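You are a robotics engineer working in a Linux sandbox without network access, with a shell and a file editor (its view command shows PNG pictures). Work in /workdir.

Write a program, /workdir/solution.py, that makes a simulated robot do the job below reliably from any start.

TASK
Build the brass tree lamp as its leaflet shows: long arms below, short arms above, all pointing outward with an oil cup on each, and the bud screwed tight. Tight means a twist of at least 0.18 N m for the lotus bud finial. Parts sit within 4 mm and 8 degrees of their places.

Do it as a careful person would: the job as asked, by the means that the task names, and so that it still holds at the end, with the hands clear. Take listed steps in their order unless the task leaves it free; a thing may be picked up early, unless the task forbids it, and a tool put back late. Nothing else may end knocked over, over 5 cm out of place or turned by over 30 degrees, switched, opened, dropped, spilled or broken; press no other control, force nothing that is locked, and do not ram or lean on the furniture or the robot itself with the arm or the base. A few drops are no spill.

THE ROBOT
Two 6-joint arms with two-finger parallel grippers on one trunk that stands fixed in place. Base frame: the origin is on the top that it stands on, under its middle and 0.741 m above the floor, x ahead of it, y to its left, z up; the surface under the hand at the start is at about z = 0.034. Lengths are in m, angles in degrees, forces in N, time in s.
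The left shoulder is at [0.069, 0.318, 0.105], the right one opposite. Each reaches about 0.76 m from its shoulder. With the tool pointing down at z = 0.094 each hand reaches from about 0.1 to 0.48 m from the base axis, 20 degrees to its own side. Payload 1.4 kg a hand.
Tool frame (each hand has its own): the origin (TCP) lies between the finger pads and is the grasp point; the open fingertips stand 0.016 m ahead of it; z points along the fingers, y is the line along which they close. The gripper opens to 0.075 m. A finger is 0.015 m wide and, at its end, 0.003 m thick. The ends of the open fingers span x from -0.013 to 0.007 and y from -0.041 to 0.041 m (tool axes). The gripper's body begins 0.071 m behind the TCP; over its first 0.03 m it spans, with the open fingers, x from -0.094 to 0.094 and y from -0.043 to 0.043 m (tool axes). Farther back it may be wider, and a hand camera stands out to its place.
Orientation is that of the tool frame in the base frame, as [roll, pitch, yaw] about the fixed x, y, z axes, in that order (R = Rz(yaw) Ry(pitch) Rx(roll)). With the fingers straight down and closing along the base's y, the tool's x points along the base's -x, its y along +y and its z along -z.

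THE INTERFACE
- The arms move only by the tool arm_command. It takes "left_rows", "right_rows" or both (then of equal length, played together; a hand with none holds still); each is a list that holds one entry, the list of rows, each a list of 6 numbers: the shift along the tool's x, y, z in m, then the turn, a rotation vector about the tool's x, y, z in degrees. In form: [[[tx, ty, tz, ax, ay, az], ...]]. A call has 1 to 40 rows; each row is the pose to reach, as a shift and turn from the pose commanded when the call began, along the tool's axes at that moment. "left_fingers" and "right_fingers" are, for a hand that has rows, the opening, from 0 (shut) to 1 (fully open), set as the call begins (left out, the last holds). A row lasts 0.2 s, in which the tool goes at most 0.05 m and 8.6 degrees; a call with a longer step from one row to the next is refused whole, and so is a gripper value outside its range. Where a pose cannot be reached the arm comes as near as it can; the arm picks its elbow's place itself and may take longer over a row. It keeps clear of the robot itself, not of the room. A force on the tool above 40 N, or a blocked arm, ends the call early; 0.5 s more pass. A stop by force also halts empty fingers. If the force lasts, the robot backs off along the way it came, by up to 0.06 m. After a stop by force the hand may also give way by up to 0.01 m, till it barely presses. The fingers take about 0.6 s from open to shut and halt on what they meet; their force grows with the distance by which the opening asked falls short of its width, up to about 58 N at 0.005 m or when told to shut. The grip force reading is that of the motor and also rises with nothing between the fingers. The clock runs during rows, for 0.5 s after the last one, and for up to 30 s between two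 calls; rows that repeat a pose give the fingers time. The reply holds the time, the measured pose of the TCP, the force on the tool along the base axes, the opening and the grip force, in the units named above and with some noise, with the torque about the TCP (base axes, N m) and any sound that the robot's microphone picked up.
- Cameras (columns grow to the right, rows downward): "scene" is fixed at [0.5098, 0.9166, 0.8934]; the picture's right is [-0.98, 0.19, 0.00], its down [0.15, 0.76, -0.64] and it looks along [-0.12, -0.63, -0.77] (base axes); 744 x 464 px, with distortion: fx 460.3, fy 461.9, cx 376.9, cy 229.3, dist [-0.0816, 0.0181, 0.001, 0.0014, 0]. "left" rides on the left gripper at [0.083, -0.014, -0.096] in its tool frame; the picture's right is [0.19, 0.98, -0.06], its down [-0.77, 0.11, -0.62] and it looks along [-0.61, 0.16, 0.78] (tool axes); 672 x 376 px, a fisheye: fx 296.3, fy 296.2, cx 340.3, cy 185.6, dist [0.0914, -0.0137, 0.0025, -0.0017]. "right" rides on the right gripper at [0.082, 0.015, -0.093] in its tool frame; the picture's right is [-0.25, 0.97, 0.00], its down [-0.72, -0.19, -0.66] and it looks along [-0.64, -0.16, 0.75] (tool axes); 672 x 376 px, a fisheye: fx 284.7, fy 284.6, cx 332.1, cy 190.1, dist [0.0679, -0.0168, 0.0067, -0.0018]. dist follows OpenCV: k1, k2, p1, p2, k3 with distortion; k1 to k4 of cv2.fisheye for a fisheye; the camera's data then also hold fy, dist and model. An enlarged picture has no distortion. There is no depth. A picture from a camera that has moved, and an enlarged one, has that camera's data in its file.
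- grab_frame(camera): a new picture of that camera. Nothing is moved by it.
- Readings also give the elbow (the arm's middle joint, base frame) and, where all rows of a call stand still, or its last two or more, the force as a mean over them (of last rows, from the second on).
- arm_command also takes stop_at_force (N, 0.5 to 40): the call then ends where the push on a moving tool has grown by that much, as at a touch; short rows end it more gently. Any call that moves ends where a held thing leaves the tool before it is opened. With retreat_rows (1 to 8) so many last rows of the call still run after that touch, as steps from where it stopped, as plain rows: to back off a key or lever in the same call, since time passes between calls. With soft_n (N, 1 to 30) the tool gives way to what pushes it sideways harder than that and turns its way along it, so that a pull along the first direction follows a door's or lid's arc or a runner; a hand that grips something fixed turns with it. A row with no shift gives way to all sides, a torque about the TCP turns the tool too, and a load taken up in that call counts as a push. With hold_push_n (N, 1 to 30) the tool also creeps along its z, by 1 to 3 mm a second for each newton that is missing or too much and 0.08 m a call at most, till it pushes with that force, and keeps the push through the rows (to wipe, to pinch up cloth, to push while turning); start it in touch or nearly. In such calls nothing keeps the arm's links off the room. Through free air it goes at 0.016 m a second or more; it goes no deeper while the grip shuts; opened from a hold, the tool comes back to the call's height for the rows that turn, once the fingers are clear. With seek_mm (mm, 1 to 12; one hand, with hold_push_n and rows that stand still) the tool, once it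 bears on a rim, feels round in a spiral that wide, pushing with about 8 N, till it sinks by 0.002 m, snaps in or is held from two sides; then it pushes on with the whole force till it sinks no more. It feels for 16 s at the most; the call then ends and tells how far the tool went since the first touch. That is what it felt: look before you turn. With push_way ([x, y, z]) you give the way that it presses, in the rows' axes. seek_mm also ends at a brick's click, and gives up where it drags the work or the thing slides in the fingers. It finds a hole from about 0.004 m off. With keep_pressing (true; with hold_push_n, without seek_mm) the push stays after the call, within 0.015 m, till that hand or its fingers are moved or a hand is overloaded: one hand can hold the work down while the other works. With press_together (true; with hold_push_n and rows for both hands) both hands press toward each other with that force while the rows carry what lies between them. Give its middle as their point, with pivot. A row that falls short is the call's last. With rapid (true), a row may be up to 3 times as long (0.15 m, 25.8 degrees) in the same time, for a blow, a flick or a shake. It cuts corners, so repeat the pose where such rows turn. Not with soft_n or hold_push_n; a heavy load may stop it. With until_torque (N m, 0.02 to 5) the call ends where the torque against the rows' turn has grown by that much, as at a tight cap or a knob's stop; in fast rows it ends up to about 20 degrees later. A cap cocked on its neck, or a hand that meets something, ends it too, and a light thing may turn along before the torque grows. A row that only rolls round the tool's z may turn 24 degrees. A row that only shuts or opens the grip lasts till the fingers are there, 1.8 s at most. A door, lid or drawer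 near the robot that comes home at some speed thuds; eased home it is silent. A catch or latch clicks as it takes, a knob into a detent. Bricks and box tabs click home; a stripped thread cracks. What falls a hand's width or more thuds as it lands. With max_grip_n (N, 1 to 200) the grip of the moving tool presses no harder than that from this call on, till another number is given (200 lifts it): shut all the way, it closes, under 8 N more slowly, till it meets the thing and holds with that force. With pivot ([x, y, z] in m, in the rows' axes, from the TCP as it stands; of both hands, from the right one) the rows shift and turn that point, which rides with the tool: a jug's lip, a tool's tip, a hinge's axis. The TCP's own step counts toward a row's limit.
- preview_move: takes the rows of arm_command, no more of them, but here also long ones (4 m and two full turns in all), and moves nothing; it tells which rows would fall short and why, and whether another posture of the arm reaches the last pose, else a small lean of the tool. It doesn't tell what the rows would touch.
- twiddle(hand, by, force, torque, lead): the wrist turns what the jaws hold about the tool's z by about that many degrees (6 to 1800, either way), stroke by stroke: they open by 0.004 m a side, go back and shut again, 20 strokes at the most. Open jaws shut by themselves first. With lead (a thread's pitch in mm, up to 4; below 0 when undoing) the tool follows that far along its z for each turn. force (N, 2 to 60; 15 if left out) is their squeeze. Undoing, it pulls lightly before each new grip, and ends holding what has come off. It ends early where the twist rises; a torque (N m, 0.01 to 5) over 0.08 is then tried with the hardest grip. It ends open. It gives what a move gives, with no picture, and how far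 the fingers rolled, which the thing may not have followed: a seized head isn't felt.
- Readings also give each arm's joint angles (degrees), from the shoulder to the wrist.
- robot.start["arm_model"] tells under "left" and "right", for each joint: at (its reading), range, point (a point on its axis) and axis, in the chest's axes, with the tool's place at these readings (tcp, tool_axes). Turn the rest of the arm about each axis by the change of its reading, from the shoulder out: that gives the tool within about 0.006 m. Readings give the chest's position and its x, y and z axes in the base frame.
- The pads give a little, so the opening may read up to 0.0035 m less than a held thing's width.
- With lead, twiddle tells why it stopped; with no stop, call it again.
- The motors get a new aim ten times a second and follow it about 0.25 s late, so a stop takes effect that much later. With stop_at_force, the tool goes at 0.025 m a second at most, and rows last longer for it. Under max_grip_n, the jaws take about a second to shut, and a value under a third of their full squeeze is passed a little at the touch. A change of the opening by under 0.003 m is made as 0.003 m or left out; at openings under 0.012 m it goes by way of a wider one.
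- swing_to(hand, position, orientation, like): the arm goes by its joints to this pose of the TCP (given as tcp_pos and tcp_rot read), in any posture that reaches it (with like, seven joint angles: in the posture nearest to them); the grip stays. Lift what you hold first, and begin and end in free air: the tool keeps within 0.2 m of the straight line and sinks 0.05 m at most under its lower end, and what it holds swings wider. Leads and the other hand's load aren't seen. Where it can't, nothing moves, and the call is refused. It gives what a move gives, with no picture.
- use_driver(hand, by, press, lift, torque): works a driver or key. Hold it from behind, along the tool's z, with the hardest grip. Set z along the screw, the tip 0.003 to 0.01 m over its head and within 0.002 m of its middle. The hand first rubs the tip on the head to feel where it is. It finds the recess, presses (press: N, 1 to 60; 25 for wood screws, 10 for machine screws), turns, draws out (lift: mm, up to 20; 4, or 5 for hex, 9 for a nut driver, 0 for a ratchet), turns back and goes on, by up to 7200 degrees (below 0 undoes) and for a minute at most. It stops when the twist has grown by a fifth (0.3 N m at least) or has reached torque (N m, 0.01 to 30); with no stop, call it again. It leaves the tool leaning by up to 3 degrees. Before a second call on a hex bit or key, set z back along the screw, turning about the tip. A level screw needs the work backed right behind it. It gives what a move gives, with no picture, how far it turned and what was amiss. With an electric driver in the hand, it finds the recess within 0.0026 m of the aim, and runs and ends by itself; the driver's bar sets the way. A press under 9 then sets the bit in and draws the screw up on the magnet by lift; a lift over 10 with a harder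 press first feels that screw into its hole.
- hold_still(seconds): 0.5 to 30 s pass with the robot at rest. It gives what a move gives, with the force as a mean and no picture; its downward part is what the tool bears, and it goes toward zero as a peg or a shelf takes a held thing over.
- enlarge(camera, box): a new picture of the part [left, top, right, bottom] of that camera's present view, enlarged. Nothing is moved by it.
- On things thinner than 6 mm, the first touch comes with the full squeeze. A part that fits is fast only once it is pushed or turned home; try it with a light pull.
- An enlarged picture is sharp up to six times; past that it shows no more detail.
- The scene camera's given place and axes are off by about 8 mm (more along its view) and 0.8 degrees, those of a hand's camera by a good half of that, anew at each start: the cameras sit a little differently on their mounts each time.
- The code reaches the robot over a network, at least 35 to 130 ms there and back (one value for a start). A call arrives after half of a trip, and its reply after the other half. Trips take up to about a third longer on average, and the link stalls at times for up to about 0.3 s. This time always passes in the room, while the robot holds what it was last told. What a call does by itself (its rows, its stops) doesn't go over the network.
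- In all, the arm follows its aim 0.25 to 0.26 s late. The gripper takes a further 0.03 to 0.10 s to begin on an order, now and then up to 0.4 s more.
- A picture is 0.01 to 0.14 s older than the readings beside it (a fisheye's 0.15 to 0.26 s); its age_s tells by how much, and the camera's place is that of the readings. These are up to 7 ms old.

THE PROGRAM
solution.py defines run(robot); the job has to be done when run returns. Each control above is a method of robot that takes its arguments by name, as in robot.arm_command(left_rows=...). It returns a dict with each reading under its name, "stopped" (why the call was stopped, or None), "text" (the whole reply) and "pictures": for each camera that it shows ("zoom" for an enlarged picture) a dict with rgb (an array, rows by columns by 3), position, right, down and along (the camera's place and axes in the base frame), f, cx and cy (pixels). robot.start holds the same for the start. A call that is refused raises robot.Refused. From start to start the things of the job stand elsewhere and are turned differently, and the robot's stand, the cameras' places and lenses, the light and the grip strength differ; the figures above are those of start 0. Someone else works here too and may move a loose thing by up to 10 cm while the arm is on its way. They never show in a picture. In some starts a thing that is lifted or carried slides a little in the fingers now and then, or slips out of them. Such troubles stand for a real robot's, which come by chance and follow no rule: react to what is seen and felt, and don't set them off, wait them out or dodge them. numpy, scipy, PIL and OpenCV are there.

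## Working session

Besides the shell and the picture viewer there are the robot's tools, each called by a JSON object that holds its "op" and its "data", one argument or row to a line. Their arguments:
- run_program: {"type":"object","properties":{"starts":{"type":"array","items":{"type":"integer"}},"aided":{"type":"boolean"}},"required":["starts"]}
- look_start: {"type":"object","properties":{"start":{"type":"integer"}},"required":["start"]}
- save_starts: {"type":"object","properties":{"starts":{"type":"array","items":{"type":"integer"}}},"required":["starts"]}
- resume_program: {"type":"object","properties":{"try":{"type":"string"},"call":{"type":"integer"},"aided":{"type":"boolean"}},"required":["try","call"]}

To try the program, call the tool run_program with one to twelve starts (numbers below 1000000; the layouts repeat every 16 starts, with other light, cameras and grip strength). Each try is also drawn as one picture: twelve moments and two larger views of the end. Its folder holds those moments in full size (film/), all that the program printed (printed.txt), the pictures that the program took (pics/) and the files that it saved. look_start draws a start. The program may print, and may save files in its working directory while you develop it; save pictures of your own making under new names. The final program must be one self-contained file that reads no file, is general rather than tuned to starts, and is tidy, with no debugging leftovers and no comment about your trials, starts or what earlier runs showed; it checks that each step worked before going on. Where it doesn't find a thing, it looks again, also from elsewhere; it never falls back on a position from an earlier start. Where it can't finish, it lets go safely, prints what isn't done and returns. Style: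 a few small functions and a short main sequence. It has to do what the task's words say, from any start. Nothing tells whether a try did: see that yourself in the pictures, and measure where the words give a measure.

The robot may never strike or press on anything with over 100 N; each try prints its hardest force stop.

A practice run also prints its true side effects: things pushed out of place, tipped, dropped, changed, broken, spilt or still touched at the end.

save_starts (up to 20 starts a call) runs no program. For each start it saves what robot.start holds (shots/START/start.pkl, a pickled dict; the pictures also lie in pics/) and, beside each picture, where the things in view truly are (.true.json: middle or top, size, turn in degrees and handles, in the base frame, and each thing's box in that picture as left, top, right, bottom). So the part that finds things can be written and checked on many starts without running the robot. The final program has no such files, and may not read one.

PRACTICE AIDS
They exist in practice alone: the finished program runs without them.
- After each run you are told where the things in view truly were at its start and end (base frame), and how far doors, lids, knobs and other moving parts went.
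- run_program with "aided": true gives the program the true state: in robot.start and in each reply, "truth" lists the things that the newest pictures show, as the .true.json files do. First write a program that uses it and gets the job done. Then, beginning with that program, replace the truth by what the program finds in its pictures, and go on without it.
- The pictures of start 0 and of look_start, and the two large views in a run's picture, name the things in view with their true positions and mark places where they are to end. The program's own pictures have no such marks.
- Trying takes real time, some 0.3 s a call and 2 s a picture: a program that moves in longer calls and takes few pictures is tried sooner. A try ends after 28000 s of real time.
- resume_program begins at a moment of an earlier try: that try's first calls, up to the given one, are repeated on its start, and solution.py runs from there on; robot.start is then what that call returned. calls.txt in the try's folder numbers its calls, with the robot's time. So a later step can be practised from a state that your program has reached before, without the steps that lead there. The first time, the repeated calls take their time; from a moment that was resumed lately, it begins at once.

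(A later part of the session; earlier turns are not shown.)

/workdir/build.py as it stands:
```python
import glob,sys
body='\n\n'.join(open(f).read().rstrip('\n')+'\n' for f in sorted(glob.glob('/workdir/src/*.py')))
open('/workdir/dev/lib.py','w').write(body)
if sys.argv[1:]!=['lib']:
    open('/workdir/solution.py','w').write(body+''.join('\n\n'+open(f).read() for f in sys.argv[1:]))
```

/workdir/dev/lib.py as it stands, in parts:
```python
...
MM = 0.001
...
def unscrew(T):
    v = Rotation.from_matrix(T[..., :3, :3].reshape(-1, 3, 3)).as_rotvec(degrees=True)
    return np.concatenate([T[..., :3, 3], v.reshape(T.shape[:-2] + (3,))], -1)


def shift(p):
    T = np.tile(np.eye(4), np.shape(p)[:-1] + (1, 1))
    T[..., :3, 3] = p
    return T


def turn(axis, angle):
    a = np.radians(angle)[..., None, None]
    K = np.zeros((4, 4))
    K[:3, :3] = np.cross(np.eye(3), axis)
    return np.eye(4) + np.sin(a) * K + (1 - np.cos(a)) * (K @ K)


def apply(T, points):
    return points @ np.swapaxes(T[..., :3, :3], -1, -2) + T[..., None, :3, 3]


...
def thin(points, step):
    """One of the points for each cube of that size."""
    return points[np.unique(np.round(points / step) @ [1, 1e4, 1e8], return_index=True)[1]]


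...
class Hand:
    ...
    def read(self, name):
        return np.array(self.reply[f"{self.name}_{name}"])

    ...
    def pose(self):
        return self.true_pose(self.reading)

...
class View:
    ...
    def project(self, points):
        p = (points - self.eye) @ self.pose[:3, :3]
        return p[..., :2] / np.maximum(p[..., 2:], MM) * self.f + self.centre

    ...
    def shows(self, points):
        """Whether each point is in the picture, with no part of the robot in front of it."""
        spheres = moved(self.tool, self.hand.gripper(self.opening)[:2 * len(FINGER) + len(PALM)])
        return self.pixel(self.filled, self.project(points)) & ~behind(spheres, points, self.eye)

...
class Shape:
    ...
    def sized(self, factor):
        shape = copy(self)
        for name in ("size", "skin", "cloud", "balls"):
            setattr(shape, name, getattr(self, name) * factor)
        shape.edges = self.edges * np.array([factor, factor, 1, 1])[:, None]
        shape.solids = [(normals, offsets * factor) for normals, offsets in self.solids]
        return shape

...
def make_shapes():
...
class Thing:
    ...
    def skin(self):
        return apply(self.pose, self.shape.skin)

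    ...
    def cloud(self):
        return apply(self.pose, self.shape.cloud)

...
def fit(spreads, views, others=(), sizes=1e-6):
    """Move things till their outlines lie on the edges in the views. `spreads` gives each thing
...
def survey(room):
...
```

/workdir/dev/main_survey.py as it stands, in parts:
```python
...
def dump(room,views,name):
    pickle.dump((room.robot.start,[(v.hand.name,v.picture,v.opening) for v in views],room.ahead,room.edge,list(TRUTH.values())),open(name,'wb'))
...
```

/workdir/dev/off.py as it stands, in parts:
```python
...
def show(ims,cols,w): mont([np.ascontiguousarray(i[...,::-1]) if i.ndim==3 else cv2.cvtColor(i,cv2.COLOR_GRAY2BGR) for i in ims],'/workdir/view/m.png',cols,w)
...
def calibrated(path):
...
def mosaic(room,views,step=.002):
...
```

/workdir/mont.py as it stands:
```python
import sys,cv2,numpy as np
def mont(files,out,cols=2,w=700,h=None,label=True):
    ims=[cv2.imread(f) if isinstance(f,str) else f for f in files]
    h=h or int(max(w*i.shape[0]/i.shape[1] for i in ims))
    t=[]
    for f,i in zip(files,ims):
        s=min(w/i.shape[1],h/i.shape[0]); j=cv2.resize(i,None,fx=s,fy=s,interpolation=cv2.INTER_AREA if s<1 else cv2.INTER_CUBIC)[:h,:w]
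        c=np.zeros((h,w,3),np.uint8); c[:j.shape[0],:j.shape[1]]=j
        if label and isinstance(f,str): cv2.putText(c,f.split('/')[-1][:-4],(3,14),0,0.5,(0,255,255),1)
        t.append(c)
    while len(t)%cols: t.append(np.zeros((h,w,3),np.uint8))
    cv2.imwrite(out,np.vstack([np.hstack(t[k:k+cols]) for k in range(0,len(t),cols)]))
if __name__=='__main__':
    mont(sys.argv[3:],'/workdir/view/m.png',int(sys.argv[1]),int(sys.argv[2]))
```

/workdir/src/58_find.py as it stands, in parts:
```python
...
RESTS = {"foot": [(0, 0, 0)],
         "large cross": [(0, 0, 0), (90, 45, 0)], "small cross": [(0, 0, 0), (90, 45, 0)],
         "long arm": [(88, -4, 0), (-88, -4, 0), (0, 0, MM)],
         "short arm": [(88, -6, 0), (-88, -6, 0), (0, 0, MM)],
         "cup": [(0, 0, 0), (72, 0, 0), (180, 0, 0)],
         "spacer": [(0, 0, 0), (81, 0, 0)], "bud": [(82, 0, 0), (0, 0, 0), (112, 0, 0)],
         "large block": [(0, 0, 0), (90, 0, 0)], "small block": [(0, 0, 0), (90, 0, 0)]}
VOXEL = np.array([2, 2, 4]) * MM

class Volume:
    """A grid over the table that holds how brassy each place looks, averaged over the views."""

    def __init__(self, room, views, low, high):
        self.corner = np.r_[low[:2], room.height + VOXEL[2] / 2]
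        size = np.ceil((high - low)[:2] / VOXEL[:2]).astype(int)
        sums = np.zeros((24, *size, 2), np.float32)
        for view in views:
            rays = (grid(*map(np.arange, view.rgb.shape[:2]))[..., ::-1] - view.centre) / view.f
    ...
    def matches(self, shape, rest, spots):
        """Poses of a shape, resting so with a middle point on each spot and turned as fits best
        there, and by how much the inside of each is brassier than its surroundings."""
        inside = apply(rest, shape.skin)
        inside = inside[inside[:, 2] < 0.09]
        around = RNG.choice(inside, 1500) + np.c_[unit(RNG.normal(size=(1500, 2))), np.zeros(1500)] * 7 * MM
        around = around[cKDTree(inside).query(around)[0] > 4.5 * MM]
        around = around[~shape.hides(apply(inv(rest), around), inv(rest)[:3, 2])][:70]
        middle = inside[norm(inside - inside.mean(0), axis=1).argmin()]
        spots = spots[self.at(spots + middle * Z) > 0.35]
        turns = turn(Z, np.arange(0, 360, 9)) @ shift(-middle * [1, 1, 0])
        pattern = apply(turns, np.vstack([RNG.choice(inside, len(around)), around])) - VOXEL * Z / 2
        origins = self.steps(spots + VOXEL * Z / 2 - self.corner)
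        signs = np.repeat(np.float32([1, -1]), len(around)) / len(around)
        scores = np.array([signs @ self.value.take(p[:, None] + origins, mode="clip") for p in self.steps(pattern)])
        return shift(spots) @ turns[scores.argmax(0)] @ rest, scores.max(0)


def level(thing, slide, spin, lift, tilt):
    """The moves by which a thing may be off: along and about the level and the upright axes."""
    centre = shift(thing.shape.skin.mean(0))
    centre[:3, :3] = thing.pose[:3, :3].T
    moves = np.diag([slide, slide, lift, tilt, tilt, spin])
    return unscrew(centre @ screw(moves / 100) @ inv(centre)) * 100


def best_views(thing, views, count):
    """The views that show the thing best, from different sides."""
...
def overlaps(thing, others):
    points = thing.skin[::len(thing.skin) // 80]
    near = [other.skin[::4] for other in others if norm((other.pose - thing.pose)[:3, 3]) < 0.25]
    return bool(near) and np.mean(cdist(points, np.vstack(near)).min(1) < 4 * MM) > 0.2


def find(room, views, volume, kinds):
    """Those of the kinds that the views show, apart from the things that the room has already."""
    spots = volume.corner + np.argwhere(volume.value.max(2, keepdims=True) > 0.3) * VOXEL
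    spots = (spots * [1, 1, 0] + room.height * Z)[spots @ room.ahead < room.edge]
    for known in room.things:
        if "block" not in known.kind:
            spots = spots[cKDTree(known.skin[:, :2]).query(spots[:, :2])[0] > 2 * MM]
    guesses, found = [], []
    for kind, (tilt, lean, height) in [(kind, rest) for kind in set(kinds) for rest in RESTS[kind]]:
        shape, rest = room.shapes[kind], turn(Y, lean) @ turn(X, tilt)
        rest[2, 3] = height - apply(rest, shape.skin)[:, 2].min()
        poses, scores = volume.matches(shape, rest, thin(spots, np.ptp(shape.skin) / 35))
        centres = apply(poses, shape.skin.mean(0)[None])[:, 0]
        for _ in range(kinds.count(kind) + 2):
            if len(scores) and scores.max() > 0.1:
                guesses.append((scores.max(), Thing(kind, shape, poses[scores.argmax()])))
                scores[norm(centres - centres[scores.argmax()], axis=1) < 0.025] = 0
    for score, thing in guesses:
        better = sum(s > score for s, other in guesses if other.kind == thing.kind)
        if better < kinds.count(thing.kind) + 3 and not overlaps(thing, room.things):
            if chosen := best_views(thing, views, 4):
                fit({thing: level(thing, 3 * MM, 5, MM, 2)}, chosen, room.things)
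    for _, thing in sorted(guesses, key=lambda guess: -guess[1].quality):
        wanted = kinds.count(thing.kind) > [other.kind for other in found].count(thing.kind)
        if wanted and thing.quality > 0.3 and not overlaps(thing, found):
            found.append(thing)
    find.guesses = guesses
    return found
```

{"op": "run_program", "data": {
  "starts": [18,24,25,26,27,29,30,31],
  "aided": true
}}

```text
start 18: the program ran to its end; ended at 134 s after 127 calls; force stops 0; side effects: none; picture: runs/015_start18/film.png
truly, at the start (base frame, m): lamp foot middle [0.367, 0.165, 0.081], turned 154.0 degrees; large cross middle [0.414, 0.357, 0.002], turned -107.0 degrees; long lamp arm middle [0.748, 0.378, -0.002], turned 165.0 degrees; oil cup middle [0.564, 0.579, 0.006], turned -90.0 degrees; long lamp arm middle [0.253, 0.416, -0.002], turned -170.0 degrees; oil cup middle [0.38, 0.523, 0.006], turned 87.0 degrees; oil cup middle [0.523, 0.365, 0.006], turned -96.0 degrees; long lamp arm middle [0.476, 0.229, -0.002], turned 38.0 degrees; oil cup middle [0.142, 0.234, 0.006], turned 69.0 degrees; small cross middle [0.293, 0.305, 0.002], turned 55.0 degrees; short lamp arm middle [0.544, 0.009, -0.001], turned 147.0 degrees; oil cup middle [0.114, 0.098, 0.006], turned -27.0 degrees; short lamp arm middle [0.505, 0.125, -0.001], turned -39.0 degrees; oil cup middle [0.073, -0.14, 0.006], turned 115.0 degrees; short lamp arm middle [0.359, -0.186, -0.001], turned 169.0 degrees; oil cup middle [0.297, -0.218, 0.006], turned -74.0 degrees
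truly, at the end (base frame, m): lamp foot middle [0.367, 0.165, 0.081], turned 154.0 degrees; large cross middle [0.414, 0.357, 0.002], turned -107.0 degrees; long lamp arm middle [0.748, 0.378, -0.002], turned 165.0 degrees; oil cup middle [0.564, 0.579, 0.006], turned -90.0 degrees; long lamp arm middle [0.253, 0.416, -0.002], turned -170.0 degrees; oil cup middle [0.38, 0.523, 0.006], turned 87.0 degrees; long lamp arm middle [0.57, 0.509, -0.002], turned 76.0 degrees; oil cup middle [0.523, 0.365, 0.006], turned -96.0 degrees; long lamp arm middle [0.476, 0.229, -0.002], turned 38.0 degrees; oil cup middle [0.142, 0.234, 0.006], turned 69.0 degrees; small cross middle [0.293, 0.305, 0.002], turned 55.0 degrees; short lamp arm middle [0.544, 0.009, -0.001], turned 147.0 degrees; oil cup middle [0.114, 0.098, 0.006], turned -27.0 degrees; short lamp arm middle [0.505, 0.125, -0.001], turned -39.0 degrees; oil cup middle [0.073, -0.14, 0.006], turned 115.0 degrees; short lamp arm middle [0.359, -0.186, -0.001], turned 169.0 degrees
time 126.37044978141785 6.237626385 17

start 24: the program ran to its end; ended at 114 s after 121 calls; force stops 0; side effects: none; picture: runs/015_start24/film.png
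truly, at the start (base frame, m): lamp foot middle [0.378, 0.232, 0.084], turned -116.0 degrees; large cross middle [0.48, 0.348, 0.002], turned 120.0 degrees; long lamp arm middle [0.817, 0.341, -0.001], turned -128.0 degrees; oil cup middle [0.187, 0.162, 0.007], turned 45.0 degrees; long lamp arm middle [0.643, 0.351, 0.026], turned -36.0 degrees; oil cup middle [0.42, 0.635, 0.007], turned 148.0 degrees; long lamp arm middle [0.45, 0.436, -0.001], turned -8.0 degrees; oil cup middle [0.595, 0.558, 0.007], turned 4.0 degrees; long lamp arm middle [0.605, 0.202, -0.001], turned 158.0 degrees; oil cup middle [0.661, 0.53, 0.007], turned 120.0 degrees; small cross middle [0.52, 0.156, 0.002], turned 75.0 degrees; short lamp arm middle [0.168, -0.163, -0.001], turned 144.0 degrees; oil cup middle [0.461, 0.104, 0.007], turned 81.0 degrees; short lamp arm middle [0.354, -0.148, -0.001], turned -89.0 degrees; oil cup middle [0.226, 0.243, 0.007], turned -168.0 degrees; short lamp arm middle [0.176, -0.042, -0.001], turned 125.0 degrees
truly, at the end (base frame, m): lamp foot middle [0.378, 0.232, 0.084], turned -116.0 degrees; large cross middle [0.48, 0.348, 0.002], turned 120.0 degrees; long lamp arm middle [0.817, 0.341, -0.001], turned -128.0 degrees; oil cup middle [0.187, 0.162, 0.007], turned 45.0 degrees; long lamp arm middle [0.643, 0.351, 0.026], turned -36.0 degrees; oil cup middle [0.42, 0.635, 0.007], turned 148.0 degrees; long lamp arm middle [0.45, 0.436, -0.001], turned -8.0 degrees; oil cup middle [0.595, 0.558, 0.007], turned 4.0 degrees; long lamp arm middle [0.605, 0.202, -0.001], turned 158.0 degrees; oil cup middle [0.661, 0.53, 0.007], turned 120.0 degrees; small cross middle [0.52, 0.156, 0.002], turned 75.0 degrees; short lamp arm middle [0.168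, -0.163, -0.001], turned 144.0 degrees; oil cup middle [0.461, 0.104, 0.007], turned 81.0 degrees; short lamp arm middle [0.354, -0.148, -0.001], turned -89.0 degrees; oil cup middle [0.226, 0.243, 0.007], turned -168.0 degrees; short lamp arm middle [0.176, -0.042, -0.001], turned 125.0 degrees
time 116.38018536567688 5.882053199 16

start 25: the program crashed; ended at 81 s after 89 calls; force stops 0; side effects: none; picture: runs/015_start25/film.png
truly, at the start (base frame, m): lamp foot middle [0.38, 0.18, 0.08], turned -124.0 degrees; large cross middle [0.37, 0.352, 0.003], turned -83.0 degrees; long lamp arm middle [0.594, 0.393, 0.0], turned 16.0 degrees; oil cup middle [0.549, 0.105, 0.008], turned -135.0 degrees; long lamp arm middle [0.445, 0.52, 0.0], turned 162.0 degrees; oil cup middle [0.32, 0.41, 0.008], turned -20.0 degrees; long lamp arm middle [0.748, 0.326, 0.0], turned -54.0 degrees; oil cup middle [0.615, 0.529, 0.008], turned 43.0 degrees; long lamp arm middle [0.673, 0.182, 0.0], turned -169.0 degrees; oil cup middle [0.438, 0.275, 0.008], turned 124.0 degrees; small cross middle [0.27, 0.092, 0.003], turned -173.0 degrees; short lamp arm middle [0.096, -0.157, 0.001], turned -6.0 degrees; oil cup middle [0.284, 0.277, 0.008], turned 62.0 degrees; short lamp arm middle [0.463, -0.042, 0.001], turned -16.0 degrees; oil cup middle [0.051, 0.143, 0.008], turned -137.0 degrees; short lamp arm middle [0.34, -0.121, 0.001], turned 40.0 degrees
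truly, at the end (base frame, m): lamp foot middle [0.38, 0.18, 0.08], turned -124.0 degrees; large cross middle [0.37, 0.352, 0.003], turned -83.0 degrees; long lamp arm middle [0.594, 0.393, 0.0], turned 16.0 degrees; oil cup middle [0.549, 0.105, 0.008], turned -135.0 degrees; long lamp arm middle [0.445, 0.52, 0.0], turned 162.0 degrees; oil cup middle [0.32, 0.41, 0.008], turned -20.0 degrees; long lamp arm middle [0.748, 0.326, 0.0], turned -54.0 degrees; oil cup middle [0.615, 0.529, 0.008], turned 43.0 degrees; long lamp arm middle [0.673, 0.182, 0.0], turned -169.0 degrees; oil cup middle [0.438, 0.275, 0.008], turned 124.0 degrees; small cross middle [0.27, 0.092, 0.003], turned -173.0 degrees; short lamp arm middle [0.096, -0.157, 0.001], turned -6.0 degrees; oil cup middle [0.284, 0.277, 0.008], turned 62.0 degrees; short lamp arm middle [0.463, -0.042, 0.001], turned -16.0 degrees; oil cup middle [0.051, 0.143, 0.008], turned -137.0 degrees; short lamp arm middle [0.34, -0.121, 0.001], turned 40.0 degrees
s: [0.2565, 0.3007, 0.3874]\nleft_tcp_rot: [178.4, 70.1, 178.7]\nleft_ft_force: [0.3, 0.7, 0.1]\nleft_torque: [0.01, 0.04, 0.01]\nleft_opening: 0.075\nleft_grip_force: 0.0\nleft_joint angles: [0.8, -41.9, 0.0, 89.7, 62.0, 91.1, -0.2]\nleft_elbow: [-0.0959, 0.302, 0.3021]\nright_tcp_pos: [0.2497, -0.2581, 0.3878]\nright_tcp_rot: [179.3, 70.3, -168.5]\nright_ft_force: [1.0, -0.7, 0.6]\nright_torque: [0.0, 0.02, -0.04]\nright_opening: 0.075\nright_grip_force: 0.0\nright_joint angles: [12.7, -42.2, 0.0, 89.7, 62.2, 90.4, 0.4]\nright_elbow: [-0.0941, -0.3351, 0.3009]\nleft joints allow a turn about the tool's z of: [130.0, -130.0]\nchest position: [-0.0, -0.0001, 0.1051]\nchest axes: [[1.0, 0.0, 0.0], [0.0, 1.0, 0.0], [0.0, 0.0, 1.0]]", "time_s: 80.5\nleft_tcp_pos: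 [0.2565, 0.3007, 0.3875]\nleft_tcp_rot: [178.4, 70.1, 178.7]\nleft_ft_force: [0.2, 0.3, 0.4]\nleft_torque: [0.03, 0.0, 0.08]\nleft_opening: 0.075\nleft_grip_force: 0.0\nleft_joint angles: [0.8, -41.9, 0.0, 89.7, 62.0, 91.1, -0.2]\nleft_elbow: [-0.0959, 0.302, 0.3021]\nright_tcp_pos: [0.4188, 0.1383, 0.2968]\nright_tcp_rot: [-140.5, -30.2, -33.8]\nright_ft_force: [-1.2, -2.0, -0.5]\nright_torque: [0.0, 0.02, -0.02]\nright_opening: 0.075\nright_grip_force: 0.0\nright_joint angles: [62.2, 46.8, 0.0, 18.9, 72.7, 116.9, -105.5]\nright_elbow: [0.1591, -0.1121, 0.2859]\nright joints allow a turn about the tool's z of: [0.0, -10.0]\nchest position: [-0.0, -0.0001, 0.1051]\nchest axes: [[1.0, 0.0, 0.0], [0.0, 1.0, 0.0], [0.0, 0.0, 1.0]]"]
Traceback (most recent call last):
  File "solution.py", line 1118, in run
    try: views=survey(room)
               ~~~~~~^^^^^^
  File "solution.py", line 1097, in survey
    views += scan(room, hand, cells, seen, 13)
             ~~~~^^^^^^^^^^^^^^^^^^^^^^^^^^^^^
  File "solution.py", line 1082, in scan
    travel(room, hand, goals.pop(np.abs(goals - hand.q).sum(1).argmin()))
    ~~~~~~^^^^^^^^^^^^^^^^^^^^^^^^^^^^^^^^^^^^^^^^^^^^^^^^^^^^^^^^^^^^^^^
  File "solution.py", line 1035, in travel
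    for q in Space(room, hand, room.cruise).route(goal):
             ~~~~~~~~~~~~~~~~~~~~~~~~~~~~~~~~~~~~^^^^^^
  File "solution.py", line 1030, in route
    raise Setback(f"the {self.hand.name} arm finds no free way")
<run_path>.Setback: the right arm finds no free way

start 26: the program ran to its end; ended at 126 s after 121 calls; force stops 0; side effects: none; picture: runs/015_start26/film.png
truly, at the start (base frame, m): lamp foot middle [0.411, -0.083, 0.085], turned 39.0 degrees; large cross middle [0.532, -0.149, 0.003], turned -84.0 degrees; long lamp arm middle [0.188, 0.267, -0.001], turned -48.0 degrees; oil cup middle [-0.002, -0.111, 0.008], turned 41.0 degrees; long lamp arm middle [0.365, 0.234, -0.001], turned -63.0 degrees; oil cup middle [0.243, -0.018, 0.008], turned -128.0 degrees; long lamp arm middle [0.163, -0.177, -0.001], turned -173.0 degrees; oil cup middle [0.097, 0.025, 0.008], turned -125.0 degrees; long lamp arm middle [0.48, 0.084, -0.001], turned -20.0 degrees; oil cup middle [0.171, 0.03, 0.008], turned 140.0 degrees; small cross middle [0.285, -0.322, 0.003], turned -118.0 degrees; short lamp arm middle [0.227, -0.262, -0.001], turned 62.0 degrees; oil cup middle [0.353, -0.286, 0.008], turned -109.0 degrees; short lamp arm middle [0.682, -0.249, -0.001], turned 169.0 degrees; short lamp arm middle [0.435, -0.331, -0.001], turned 48.0 degrees; oil cup middle [0.045, 0.137, 0.008], turned -48.0 degrees
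truly, at the end (base frame, m): lamp foot middle [0.411, -0.083, 0.085], turned 39.0 degrees; large cross middle [0.532, -0.149, 0.003], turned -84.0 degrees; long lamp arm middle [0.188, 0.267, -0.001], turned -48.0 degrees; oil cup middle [-0.002, -0.111, 0.008], turned 41.0 degrees; long lamp arm middle [0.365, 0.234, -0.001], turned -63.0 degrees; oil cup middle [0.243, -0.018, 0.008], turned -128.0 degrees; long lamp arm middle [0.163, -0.177, -0.001], turned -173.0 degrees; oil cup middle [0.097, 0.025, 0.008], turned -125.0 degrees; long lamp arm middle [0.48, 0.084, -0.001], turned -20.0 degrees; oil cup middle [0.171, 0.03, 0.008], turned 140.0 degrees; small cross middle [0.285, -0.322, 0.003], turned -118.0 degrees; short lamp arm middle [0.227, -0.262, -0.001], turned 62.0 degrees; oil cup middle [0.353, -0.286, 0.008], turned -109.0 degrees; short lamp arm middle [0.682, -0.249, -0.001], turned 169.0 degrees; oil cup middle [0.593, -0.511, 0.008], turned 94.0 degrees; short lamp arm middle [0.435, -0.331, -0.001], turned 48.0 degrees
time 124.9604344367981 6.61251673 17

start 27: the program ran to its end; ended at 123 s after 121 calls; force stops 0; side effects: none; picture: runs/015_start27/film.png
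truly, at the start (base frame, m): lamp foot middle [0.362, 0.18, 0.083], turned -122.0 degrees; large cross middle [0.651, 0.536, 0.002], turned -57.0 degrees; long lamp arm middle [0.624, 0.344, 0.022], turned 17.0 degrees; oil cup middle [0.579, 0.431, 0.007], turned -113.0 degrees; long lamp arm middle [0.611, 0.096, -0.002], turned 72.0 degrees; oil cup middle [0.504, 0.253, 0.007], turned -25.0 degrees; long lamp arm middle [0.503, 0.122, -0.002], turned -137.0 degrees; oil cup middle [0.472, 0.328, 0.007], turned -164.0 degrees; long lamp arm middle [0.543, 0.537, -0.002], turned 26.0 degrees; oil cup middle [0.162, 0.184, 0.007], turned -149.0 degrees; small cross middle [0.296, 0.369, 0.002], turned 114.0 degrees; short lamp arm middle [0.066, -0.113, -0.001], turned -4.0 degrees; oil cup middle [0.142, 0.102, 0.007], turned -156.0 degrees; short lamp arm middle [0.31, -0.138, -0.001], turned -41.0 degrees; oil cup middle [0.491, 0.017, 0.007], turned 90.0 degrees; short lamp arm middle [0.186, -0.024, -0.001], turned -131.0 degrees
truly, at the end (base frame, m): lamp foot middle [0.362, 0.18, 0.083], turned -122.0 degrees; large cross middle [0.651, 0.536, 0.002], turned -57.0 degrees; long lamp arm middle [0.624, 0.344, 0.022], turned 17.0 degrees; oil cup middle [0.579, 0.431, 0.007], turned -113.0 degrees; long lamp arm middle [0.611, 0.096, -0.002], turned 72.0 degrees; oil cup middle [0.504, 0.253, 0.007], turned -25.0 degrees; long lamp arm middle [0.503, 0.122, -0.002], turned -137.0 degrees; oil cup middle [0.472, 0.328, 0.007], turned -164.0 degrees; long lamp arm middle [0.543, 0.537, -0.002], turned 26.0 degrees; oil cup middle [0.162, 0.184, 0.007], turned -149.0 degrees; small cross middle [0.296, 0.369, 0.002], turned 114.0 degrees; short lamp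 arm middle [0.066, -0.113, -0.001], turned -4.0 degrees; oil cup middle [0.142, 0.102, 0.007], turned -156.0 degrees; short lamp arm middle [0.31, -0.138, -0.001], turned -41.0 degrees; oil cup middle [0.491, 0.017, 0.007], turned 90.0 degrees; short lamp arm middle [0.186, -0.024, -0.001], turned -131.0 degrees
time 118.53534531593323 6.014583452 16

start 29: the program ran to its end; ended at 130 s after 125 calls; force stops 0; side effects: none; picture: runs/015_start29/film.png
truly, at the start (base frame, m): lamp foot middle [0.385, 0.166, 0.086], turned -130.0 degrees; large cross middle [0.732, 0.472, 0.004], turned 21.0 degrees; long lamp arm middle [0.562, 0.44, 0.001], turned -22.0 degrees; oil cup middle [0.412, 0.428, 0.009], turned -88.0 degrees; long lamp arm middle [0.516, 0.133, 0.001], turned -41.0 degrees; oil cup middle [0.149, 0.229, 0.009], turned -153.0 degrees; long lamp arm middle [0.373, 0.383, 0.001], turned 6.0 degrees; oil cup middle [0.615, 0.063, 0.009], turned -104.0 degrees; long lamp arm middle [0.559, 0.236, 0.001], turned 87.0 degrees; oil cup middle [0.464, 0.554, 0.009], turned -12.0 degrees; small cross middle [0.578, 0.548, 0.004], turned -149.0 degrees; short lamp arm middle [0.389, -0.143, 0.001], turned -178.0 degrees; oil cup middle [0.478, 0.053, 0.009], turned -91.0 degrees; short lamp arm middle [0.269, -0.219, 0.001], turned -133.0 degrees; oil cup middle [0.116, 0.177, 0.009], turned -161.0 degrees; short lamp arm middle [0.431, 0.007, 0.001], turned -42.0 degrees
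truly, at the end (base frame, m): lamp foot middle [0.385, 0.166, 0.086], turned -130.0 degrees; large cross middle [0.732, 0.472, 0.004], turned 21.0 degrees; long lamp arm middle [0.562, 0.44, 0.001], turned -22.0 degrees; oil cup middle [0.412, 0.428, 0.009], turned -88.0 degrees; long lamp arm middle [0.516, 0.133, 0.001], turned -41.0 degrees; oil cup middle [0.149, 0.229, 0.009], turned -153.0 degrees; long lamp arm middle [0.373, 0.383, 0.001], turned 6.0 degrees; oil cup middle [0.615, 0.063, 0.009], turned -104.0 degrees; long lamp arm middle [0.559, 0.236, 0.001], turned 87.0 degrees; oil cup middle [0.464, 0.554, 0.009], turned -12.0 degrees; small cross middle [0.578, 0.548, 0.004], turned -149.0 degrees; short lamp arm middle [0.389, -0.143, 0.001], turned -178.0 degrees; oil cup middle [0.478, 0.053, 0.009], turned -91.0 degrees; short lamp arm middle [0.269, -0.219, 0.001], turned -133.0 degrees; oil cup middle [0.116, 0.177, 0.009], turned -161.0 degrees; short lamp arm middle [0.431, 0.007, 0.001], turned -42.0 degrees
time 125.86798477172852 6.288708862 16

start 30: the program ran to its end; ended at 122 s after 123 calls; force stops 0; side effects: none; picture: runs/015_start30/film.png
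truly, at the start (base frame, m): lamp foot middle [0.396, 0.252, 0.086], turned 103.0 degrees; large cross middle [0.15, 0.358, 0.002], turned -168.0 degrees; long lamp arm middle [0.454, 0.407, 0.023], turned 175.0 degrees; oil cup middle [0.298, 0.441, 0.007], turned 139.0 degrees; long lamp arm middle [0.488, 0.651, -0.002], turned 26.0 degrees; oil cup middle [0.176, 0.457, 0.007], turned -118.0 degrees; long lamp arm middle [0.254, 0.642, -0.002], turned -172.0 degrees; oil cup middle [0.319, 0.522, 0.007], turned 55.0 degrees; long lamp arm middle [0.563, 0.503, -0.002], turned -85.0 degrees; oil cup middle [0.374, 0.124, 0.007], turned 26.0 degrees; small cross middle [0.242, 0.364, 0.002], turned 25.0 degrees; short lamp arm middle [0.122, -0.078, -0.002], turned 26.0 degrees; oil cup middle [0.262, 0.082, 0.007], turned -14.0 degrees; short lamp arm middle [0.256, -0.212, -0.002], turned -11.0 degrees; oil cup middle [0.045, 0.147, 0.007], turned -67.0 degrees; short lamp arm middle [0.524, 0.229, -0.002], turned 105.0 degrees
truly, at the end (base frame, m): lamp foot middle [0.396, 0.252, 0.086], turned 103.0 degrees; large cross middle [0.15, 0.358, 0.002], turned -168.0 degrees; long lamp arm middle [0.454, 0.407, 0.023], turned 175.0 degrees; oil cup middle [0.298, 0.441, 0.007], turned 139.0 degrees; long lamp arm middle [0.488, 0.651, -0.002], turned 26.0 degrees; oil cup middle [0.176, 0.457, 0.007], turned -118.0 degrees; long lamp arm middle [0.254, 0.642, -0.002], turned -172.0 degrees; oil cup middle [0.319, 0.522, 0.007], turned 55.0 degrees; long lamp arm middle [0.563, 0.503, -0.002], turned -85.0 degrees; oil cup middle [0.374, 0.124, 0.007], turned 26.0 degrees; small cross middle [0.242, 0.364, 0.002], turned 25.0 degrees; short lamp arm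 middle [0.122, -0.078, -0.002], turned 26.0 degrees; short lamp arm middle [0.256, -0.212, -0.002], turned -11.0 degrees; oil cup middle [0.045, 0.147, 0.007], turned -67.0 degrees; short lamp arm middle [0.524, 0.229, -0.002], turned 105.0 degrees; short lamp arm middle [0.452, -0.215, -0.002], turned 113.0 degrees
time 120.62212300300598 6.976688053 16

start 31: the program ran to its end; ended at 116 s after 121 calls; force stops 0; side effects: none; picture: runs/015_start31/film.png
truly, at the start (base frame, m): lamp foot middle [0.411, 0.203, 0.094], turned -132.0 degrees; large cross middle [0.306, 0.426, 0.008], turned 66.0 degrees; long lamp arm middle [0.708, 0.552, 0.005], turned -49.0 degrees; oil cup middle [0.518, 0.02, 0.013], turned -113.0 degrees; long lamp arm middle [0.627, 0.131, 0.005], turned -37.0 degrees; oil cup middle [0.506, 0.336, 0.013], turned -162.0 degrees; long lamp arm middle [0.641, 0.304, 0.03], turned 18.0 degrees; oil cup middle [0.379, 0.329, 0.013], turned 163.0 degrees; long lamp arm middle [0.298, 0.182, 0.005], turned -43.0 degrees; oil cup middle [0.54, 0.479, 0.013], turned -110.0 degrees; small cross middle [0.439, -0.059, 0.008], turned 150.0 degrees; short lamp arm middle [0.196, 0.086, 0.005], turned 97.0 degrees; oil cup middle [0.285, 0.072, 0.013], turned -41.0 degrees; short lamp arm middle [0.184, -0.129, 0.005], turned 128.0 degrees; oil cup middle [0.436, 0.048, 0.013], turned 10.0 degrees; short lamp arm middle [0.278, 0.245, 0.005], turned 150.0 degrees
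truly, at the end (base frame, m): lamp foot middle [0.411, 0.203, 0.094], turned -132.0 degrees; large cross middle [0.306, 0.426, 0.008], turned 66.0 degrees; long lamp arm middle [0.708, 0.552, 0.005], turned -49.0 degrees; oil cup middle [0.518, 0.02, 0.013], turned -113.0 degrees; long lamp arm middle [0.627, 0.131, 0.005], turned -37.0 degrees; oil cup middle [0.506, 0.336, 0.013], turned -162.0 degrees; long lamp arm middle [0.641, 0.304, 0.03], turned 18.0 degrees; oil cup middle [0.379, 0.329, 0.013], turned 163.0 degrees; long lamp arm middle [0.298, 0.182, 0.005], turned -43.0 degrees; oil cup middle [0.54, 0.479, 0.013], turned -110.0 degrees; small cross middle [0.439, -0.059, 0.008], turned 150.0 degrees; short lamp arm middle [0.196, 0.086, 0.005], turned 97.0 degrees; oil cup middle [0.285, 0.072, 0.013], turned -41.0 degrees; short lamp arm middle [0.184, -0.129, 0.005], turned 128.0 degrees; oil cup middle [0.436, 0.048, 0.013], turned 10.0 degrees; short lamp arm middle [0.278, 0.245, 0.005], turned 150.0 degrees
time 120.19359350204468 5.756040903 16
```

```bash
cd /workdir && rm -rf runs/014_* && python3 - <<'E'
p='/workdir/src/58_find.py';s=open(p).read()
a=s.index('def find(room')
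s=s[:a]+'''def guesses(room, volume, kinds):
    """Where the brass in the volume suggests things of the kinds."""
    spots = volume.corner + np.argwhere(volume.value.max(2, keepdims=True) > 0.3) * VOXEL
    spots = (spots * [1, 1, 0] + room.height * Z)[spots @ room.ahead < room.edge]
    for known in room.things:
        if "block" not in known.kind:
            spots = spots[cKDTree(known.cloud[:, :2]).query(spots[:, :2])[0] > 2.5 * MM]
    for kind in dict.fromkeys(kinds):
        shape, ranked = room.shapes[kind], []
        for rest in rests(kind, shape):
            poses, scores = volume.matches(shape, rest, thin(spots, np.ptp(shape.skin) / 35))
            centres = apply(poses, shape.skin.mean(0)[None])[:, 0]
            for _ in range(kinds.count(kind) + 2):
                if len(scores) and scores.max() > 0.1:
                    ranked.append((scores.max(), Thing(kind, shape, poses[scores.argmax()])))
                    scores[norm(centres - centres[scores.argmax()], axis=1) < 0.025] = 0
        yield from (thing for _, thing in sorted(ranked, key=lambda r: -r[0])[:kinds.count(kind) + 3])


def variants(thing):
    """The foot and the blocks come in several sizes, and the volume does not show the post's turn."""
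    if thing.kind == "foot":
        return [Thing("foot", thing.shape.sized(k), thing.pose @ turn(Z, angle))
                for k in (0.94, 1, 1.06) for angle in (0, 30, 60)]
    if "block" in thing.kind:
        return [Thing(thing.kind, thing.shape.sized(k), thing.pose) for k in (0.94, 1, 1.06)]
    return [thing]


def find(room, views, volume, kinds):
    """Add to the room those things of the kinds that the views show."""
    tried = []
    for guess in guesses(room, volume, kinds):
        chosen = [] if overlaps(guess, room.things) else best_views(guess, views, 4)
        for thing in variants(guess) if chosen else []:
            if thing is not guess:
                for _ in range(2):
                    spread = level(thing, 3 * MM, 5, MM, 0.2)
                    thing.shape = thing.shape.sized(fit({thing: spread}, chosen, room.things, 0.03))
            fit({thing: level(thing, 3 * MM, 5, MM, 2)}, chosen, room.things)
            tried.append(thing)
    kinds = list(kinds)
    for thing in sorted(tried, key=lambda thing: -thing.quality):
        if thing.kind in kinds and thing.quality > 0.3 and not overlaps(thing, room.things):
            room.things.append(thing)
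            kinds.remove(thing.kind)
    return tried
'''
s=s.replace('''class Volume:''','''def rests(kind, shape):
    for tilt, lean, height in RESTS[kind]:
        rest = turn(Y, lean) @ turn(X, tilt)
        yield shift((height - apply(rest, shape.skin)[:, 2].min()) * Z) @ rest


class Volume:''')
s=s.replace('''        return shift(spots) @ turns[scores.argmax(0)] @ rest, scores.max(0)''','''        return shift(spots) @ turns[scores.argmax(0)] @ rest, scores.max(0)''')
open(p,'w').write(s)
E
python3 build.py lib; cd dev; cat > t_all.py <<'E'
from off import *
for f in sys.argv[1:]:
    p=glob.glob(f'../runs/01[135]_start{f}/survey.pkl')[0];t0=time.process_time()
    room,views,truth=calibrated(p);room.shapes=make_shapes()
    s=truth[0]['size'][2]/.184
    vol=Volume(room,views,np.array([-.1,-.75]),np.array([.95,.8]))
    tr=find(room,views,vol,['foot']);foot=room.things[0];k=foot.shape.size
    print(f,'size %.3f %.3f'%(s,k),'yaw %.1f'%((unscrew(foot.pose)[5]-truth[0]['yaw']+45)%90-45),np.array([t.quality for t in tr[:9]]),end=' ')
    tr=find(room,views,vol,['large block','small block'])
    print(' '.join(f'{t.kind[:2]}{t.quality:.2f}/{t.shape.size:.3f}' for t in room.things[1:]),'%.0fs'%(time.process_time()-t0))
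    pickle.dump([(t.kind,t.pose,t.shape.size) for t in room.things],open(p.replace('survey','big'),'wb'))
E
export OMP_NUM_THREADS=1 OPENBLAS_NUM_THREADS=1; python3 t_all.py 6 12 16 17 18 19 20 21 > /tmp/o1 2>&1 & python3 t_all.py 23 24 26 27 29 30 31 > /tmp/o2 2>&1; wait; cat /tmp/o1 /tmp/o2
```

```text
6 size 1.011 1.015 yaw 0.2 [0.34 0.52 0.44 0.61 0.73 0.71 0.62 0.73 0.72] la0.44/0.993 45s
12 size 0.967 0.970 yaw -0.7 [0.75 0.75 0.71 0.74 0.74 0.75 0.26 0.42 0.46] sm0.83/0.985 la0.76/0.942 49s
16 size 0.935 0.944 yaw -0.3 [0.77 0.64 0.76 0.76 0.64 0.76 0.19 0.17 0.23] sm0.85/0.928 43s
17 size 1.043 1.048 yaw -0.8 [0.24 0.26 0.32 0.49 0.68 0.64 0.62 0.78 0.78] sm0.82/1.020 la0.39/0.957 45s
18 size 0.984 0.993 yaw 1.6 [0.75 0.54 0.62 0.75 0.75 0.74 0.69 0.63 0.37] sm0.81/1.006 la0.77/0.998 58s
19 size 0.946 0.953 yaw 0.8 [0.56 0.72 0.71 0.72 0.72 0.72 0.22 0.25 0.23] la0.79/0.968 sm0.78/0.934 45s
20 size 1.076 1.086 yaw 1.3 [0.25 0.27 0.22 0.43 0.32 0.33 0.79 0.8  0.63] sm0.68/1.056 42s
21 size 0.929 0.938 yaw -0.6 [0.73 0.73 0.73 0.69 0.73 0.27 0.18 0.2  0.18] la0.70/0.945 sm0.66/0.942 45s
23 size 0.962 0.970 yaw -1.2 [0.74 0.62 0.75 0.61 0.74 0.74 0.74 0.38 0.74] sm0.80/0.944 la0.74/0.985 46s
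24 size 1.011 1.020 yaw 1.7 [0.45 0.35 0.37 0.71 0.72 0.61 0.71 0.71 0.61] la0.77/1.035 sm0.69/0.996 59s
26 size 1.011 1.020 yaw 0.3 [0.36 0.44 0.47 0.7  0.79 0.79 0.75 0.79 0.79] sm0.75/0.996 la0.69/0.982 53s
27 size 1.011 1.017 yaw 0.9 [0.63 0.78 0.3  0.79 0.79 0.63 0.79 0.79 0.63] sm0.78/1.030 la0.64/1.031 56s
29 size 1.011 1.016 yaw 1.8 [0.52 0.35 0.41 0.81 0.81 0.81 0.81 0.8  0.81] sm0.81/1.027 58s
30 size 1.043 1.054 yaw 0.7 [0.34 0.28 0.24 0.7  0.71 0.52 0.7  0.7  0.58] sm0.77/1.025 la0.47/0.984 55s
31 size 1.060 1.071 yaw 0.0 [0.33 0.29 0.29 0.66 0.61 0.47 0.65 0.78 0.63] la0.60/1.080 52s
```

```bash
cd /workdir/dev; cat >> off.py <<'E'
def spath(f): return glob.glob(f'/workdir/runs/01[1356]_start{f}/survey.pkl')[0]
def furnished(f,name='things'):
    p=spath(f);room,views,truth=calibrated(p);base=make_shapes()
    room.things=[Thing(k,base[k].sized(s),T) for k,T,s in pickle.load(open(p.replace('survey',name),'rb'))]
    room.size=room.things[0].shape.size;room.shapes={k:sh.sized(room.size) for k,sh in base.items()};room.truth=truth
    return room,views
E
cat > a.py <<'E'
from off import *
ims=[]
for f in (6,16,17,20,29,30):
    room,views=furnished(f,'big');ims.append(mosaic(room,views,.0025))
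show(ims,3,600)
E
python3 a.py
```

```text
(no output)
```

View /workdir/view/m.png

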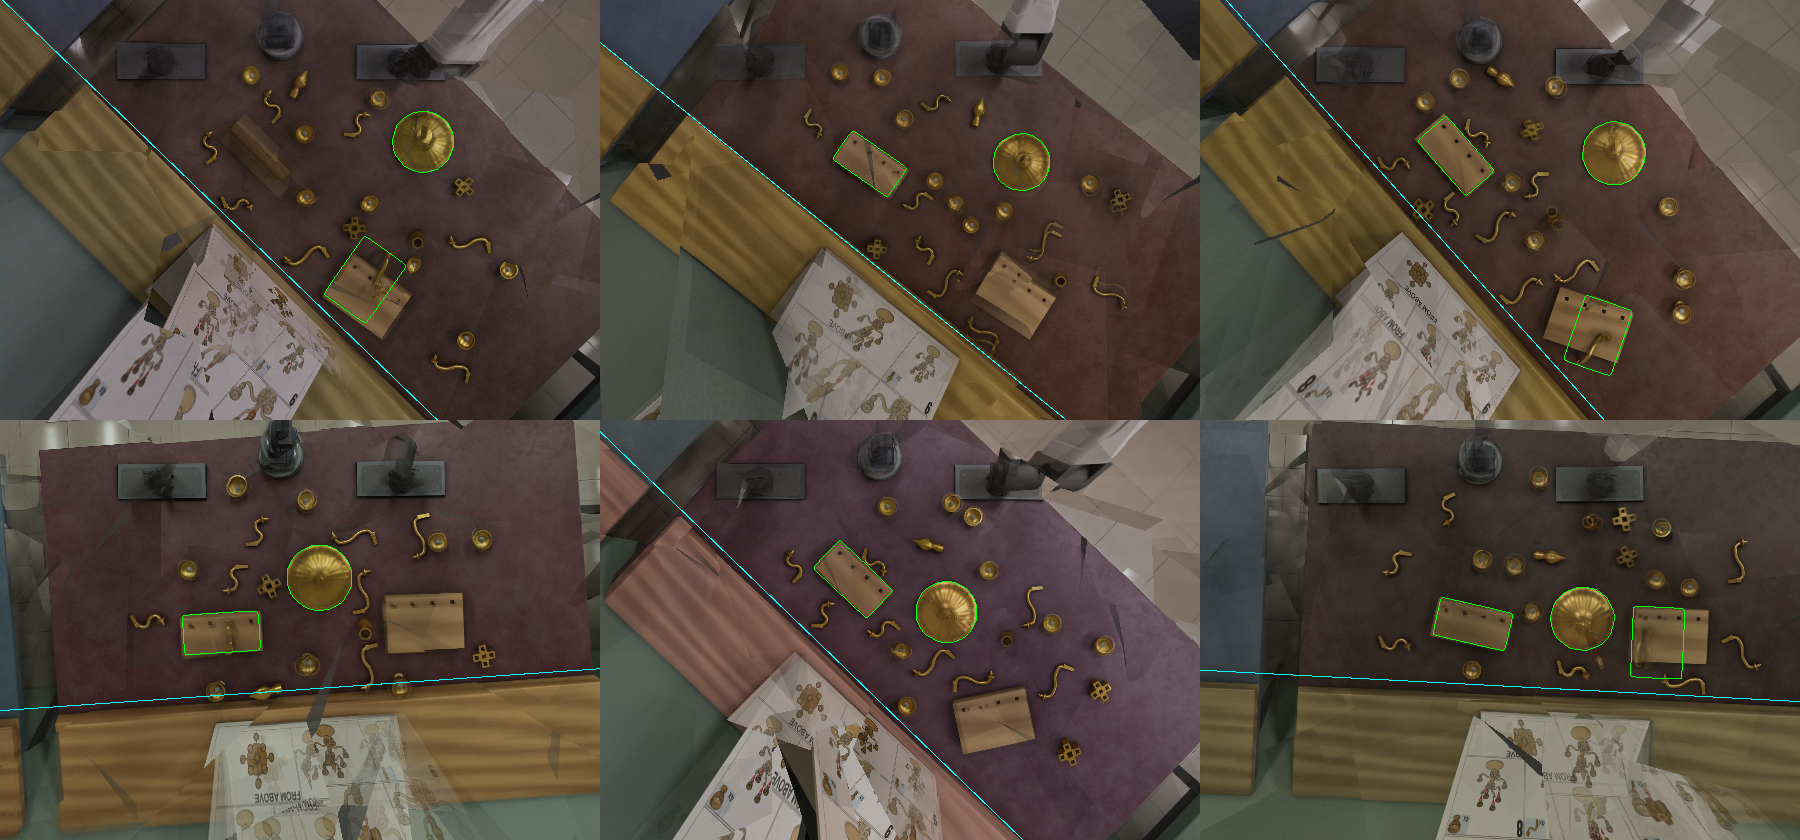

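```bash
cd /workdir/dev; cat > a.py <<'E'
from off import *
room,views=furnished(20,'big');ims=[]
for p in ([.58,-.035,room.height+.01],[.57,.305,room.height+.01]):
    p=np.array(p);vs=[v for v in views if v.shows(p[None])[0]];vs.sort(key=lambda v:norm(v.eye-p))
    for v in vs[:4]:
        c=v.project(p);h=.075*v.f/((p-v.eye)@v.pose[:3,2]);u=v.project(p+.01*Z)-c
        M=cv2.getRotationMatrix2D(tuple(c),np.degrees(np.arctan2(u[0],-u[1])),190/h);M[:,2]+=190-c
        im=cv2.warpAffine((255*(v.rgb/255)**.7).astype(np.uint8),M,(380,380));cv2.putText(im,str(np.round(v.eye-p,2)),(3,14),0,.5,(0,255,255));ims.append(im)
show(ims,4,380)
E
python3 a.py
```

```text
(no output)
```

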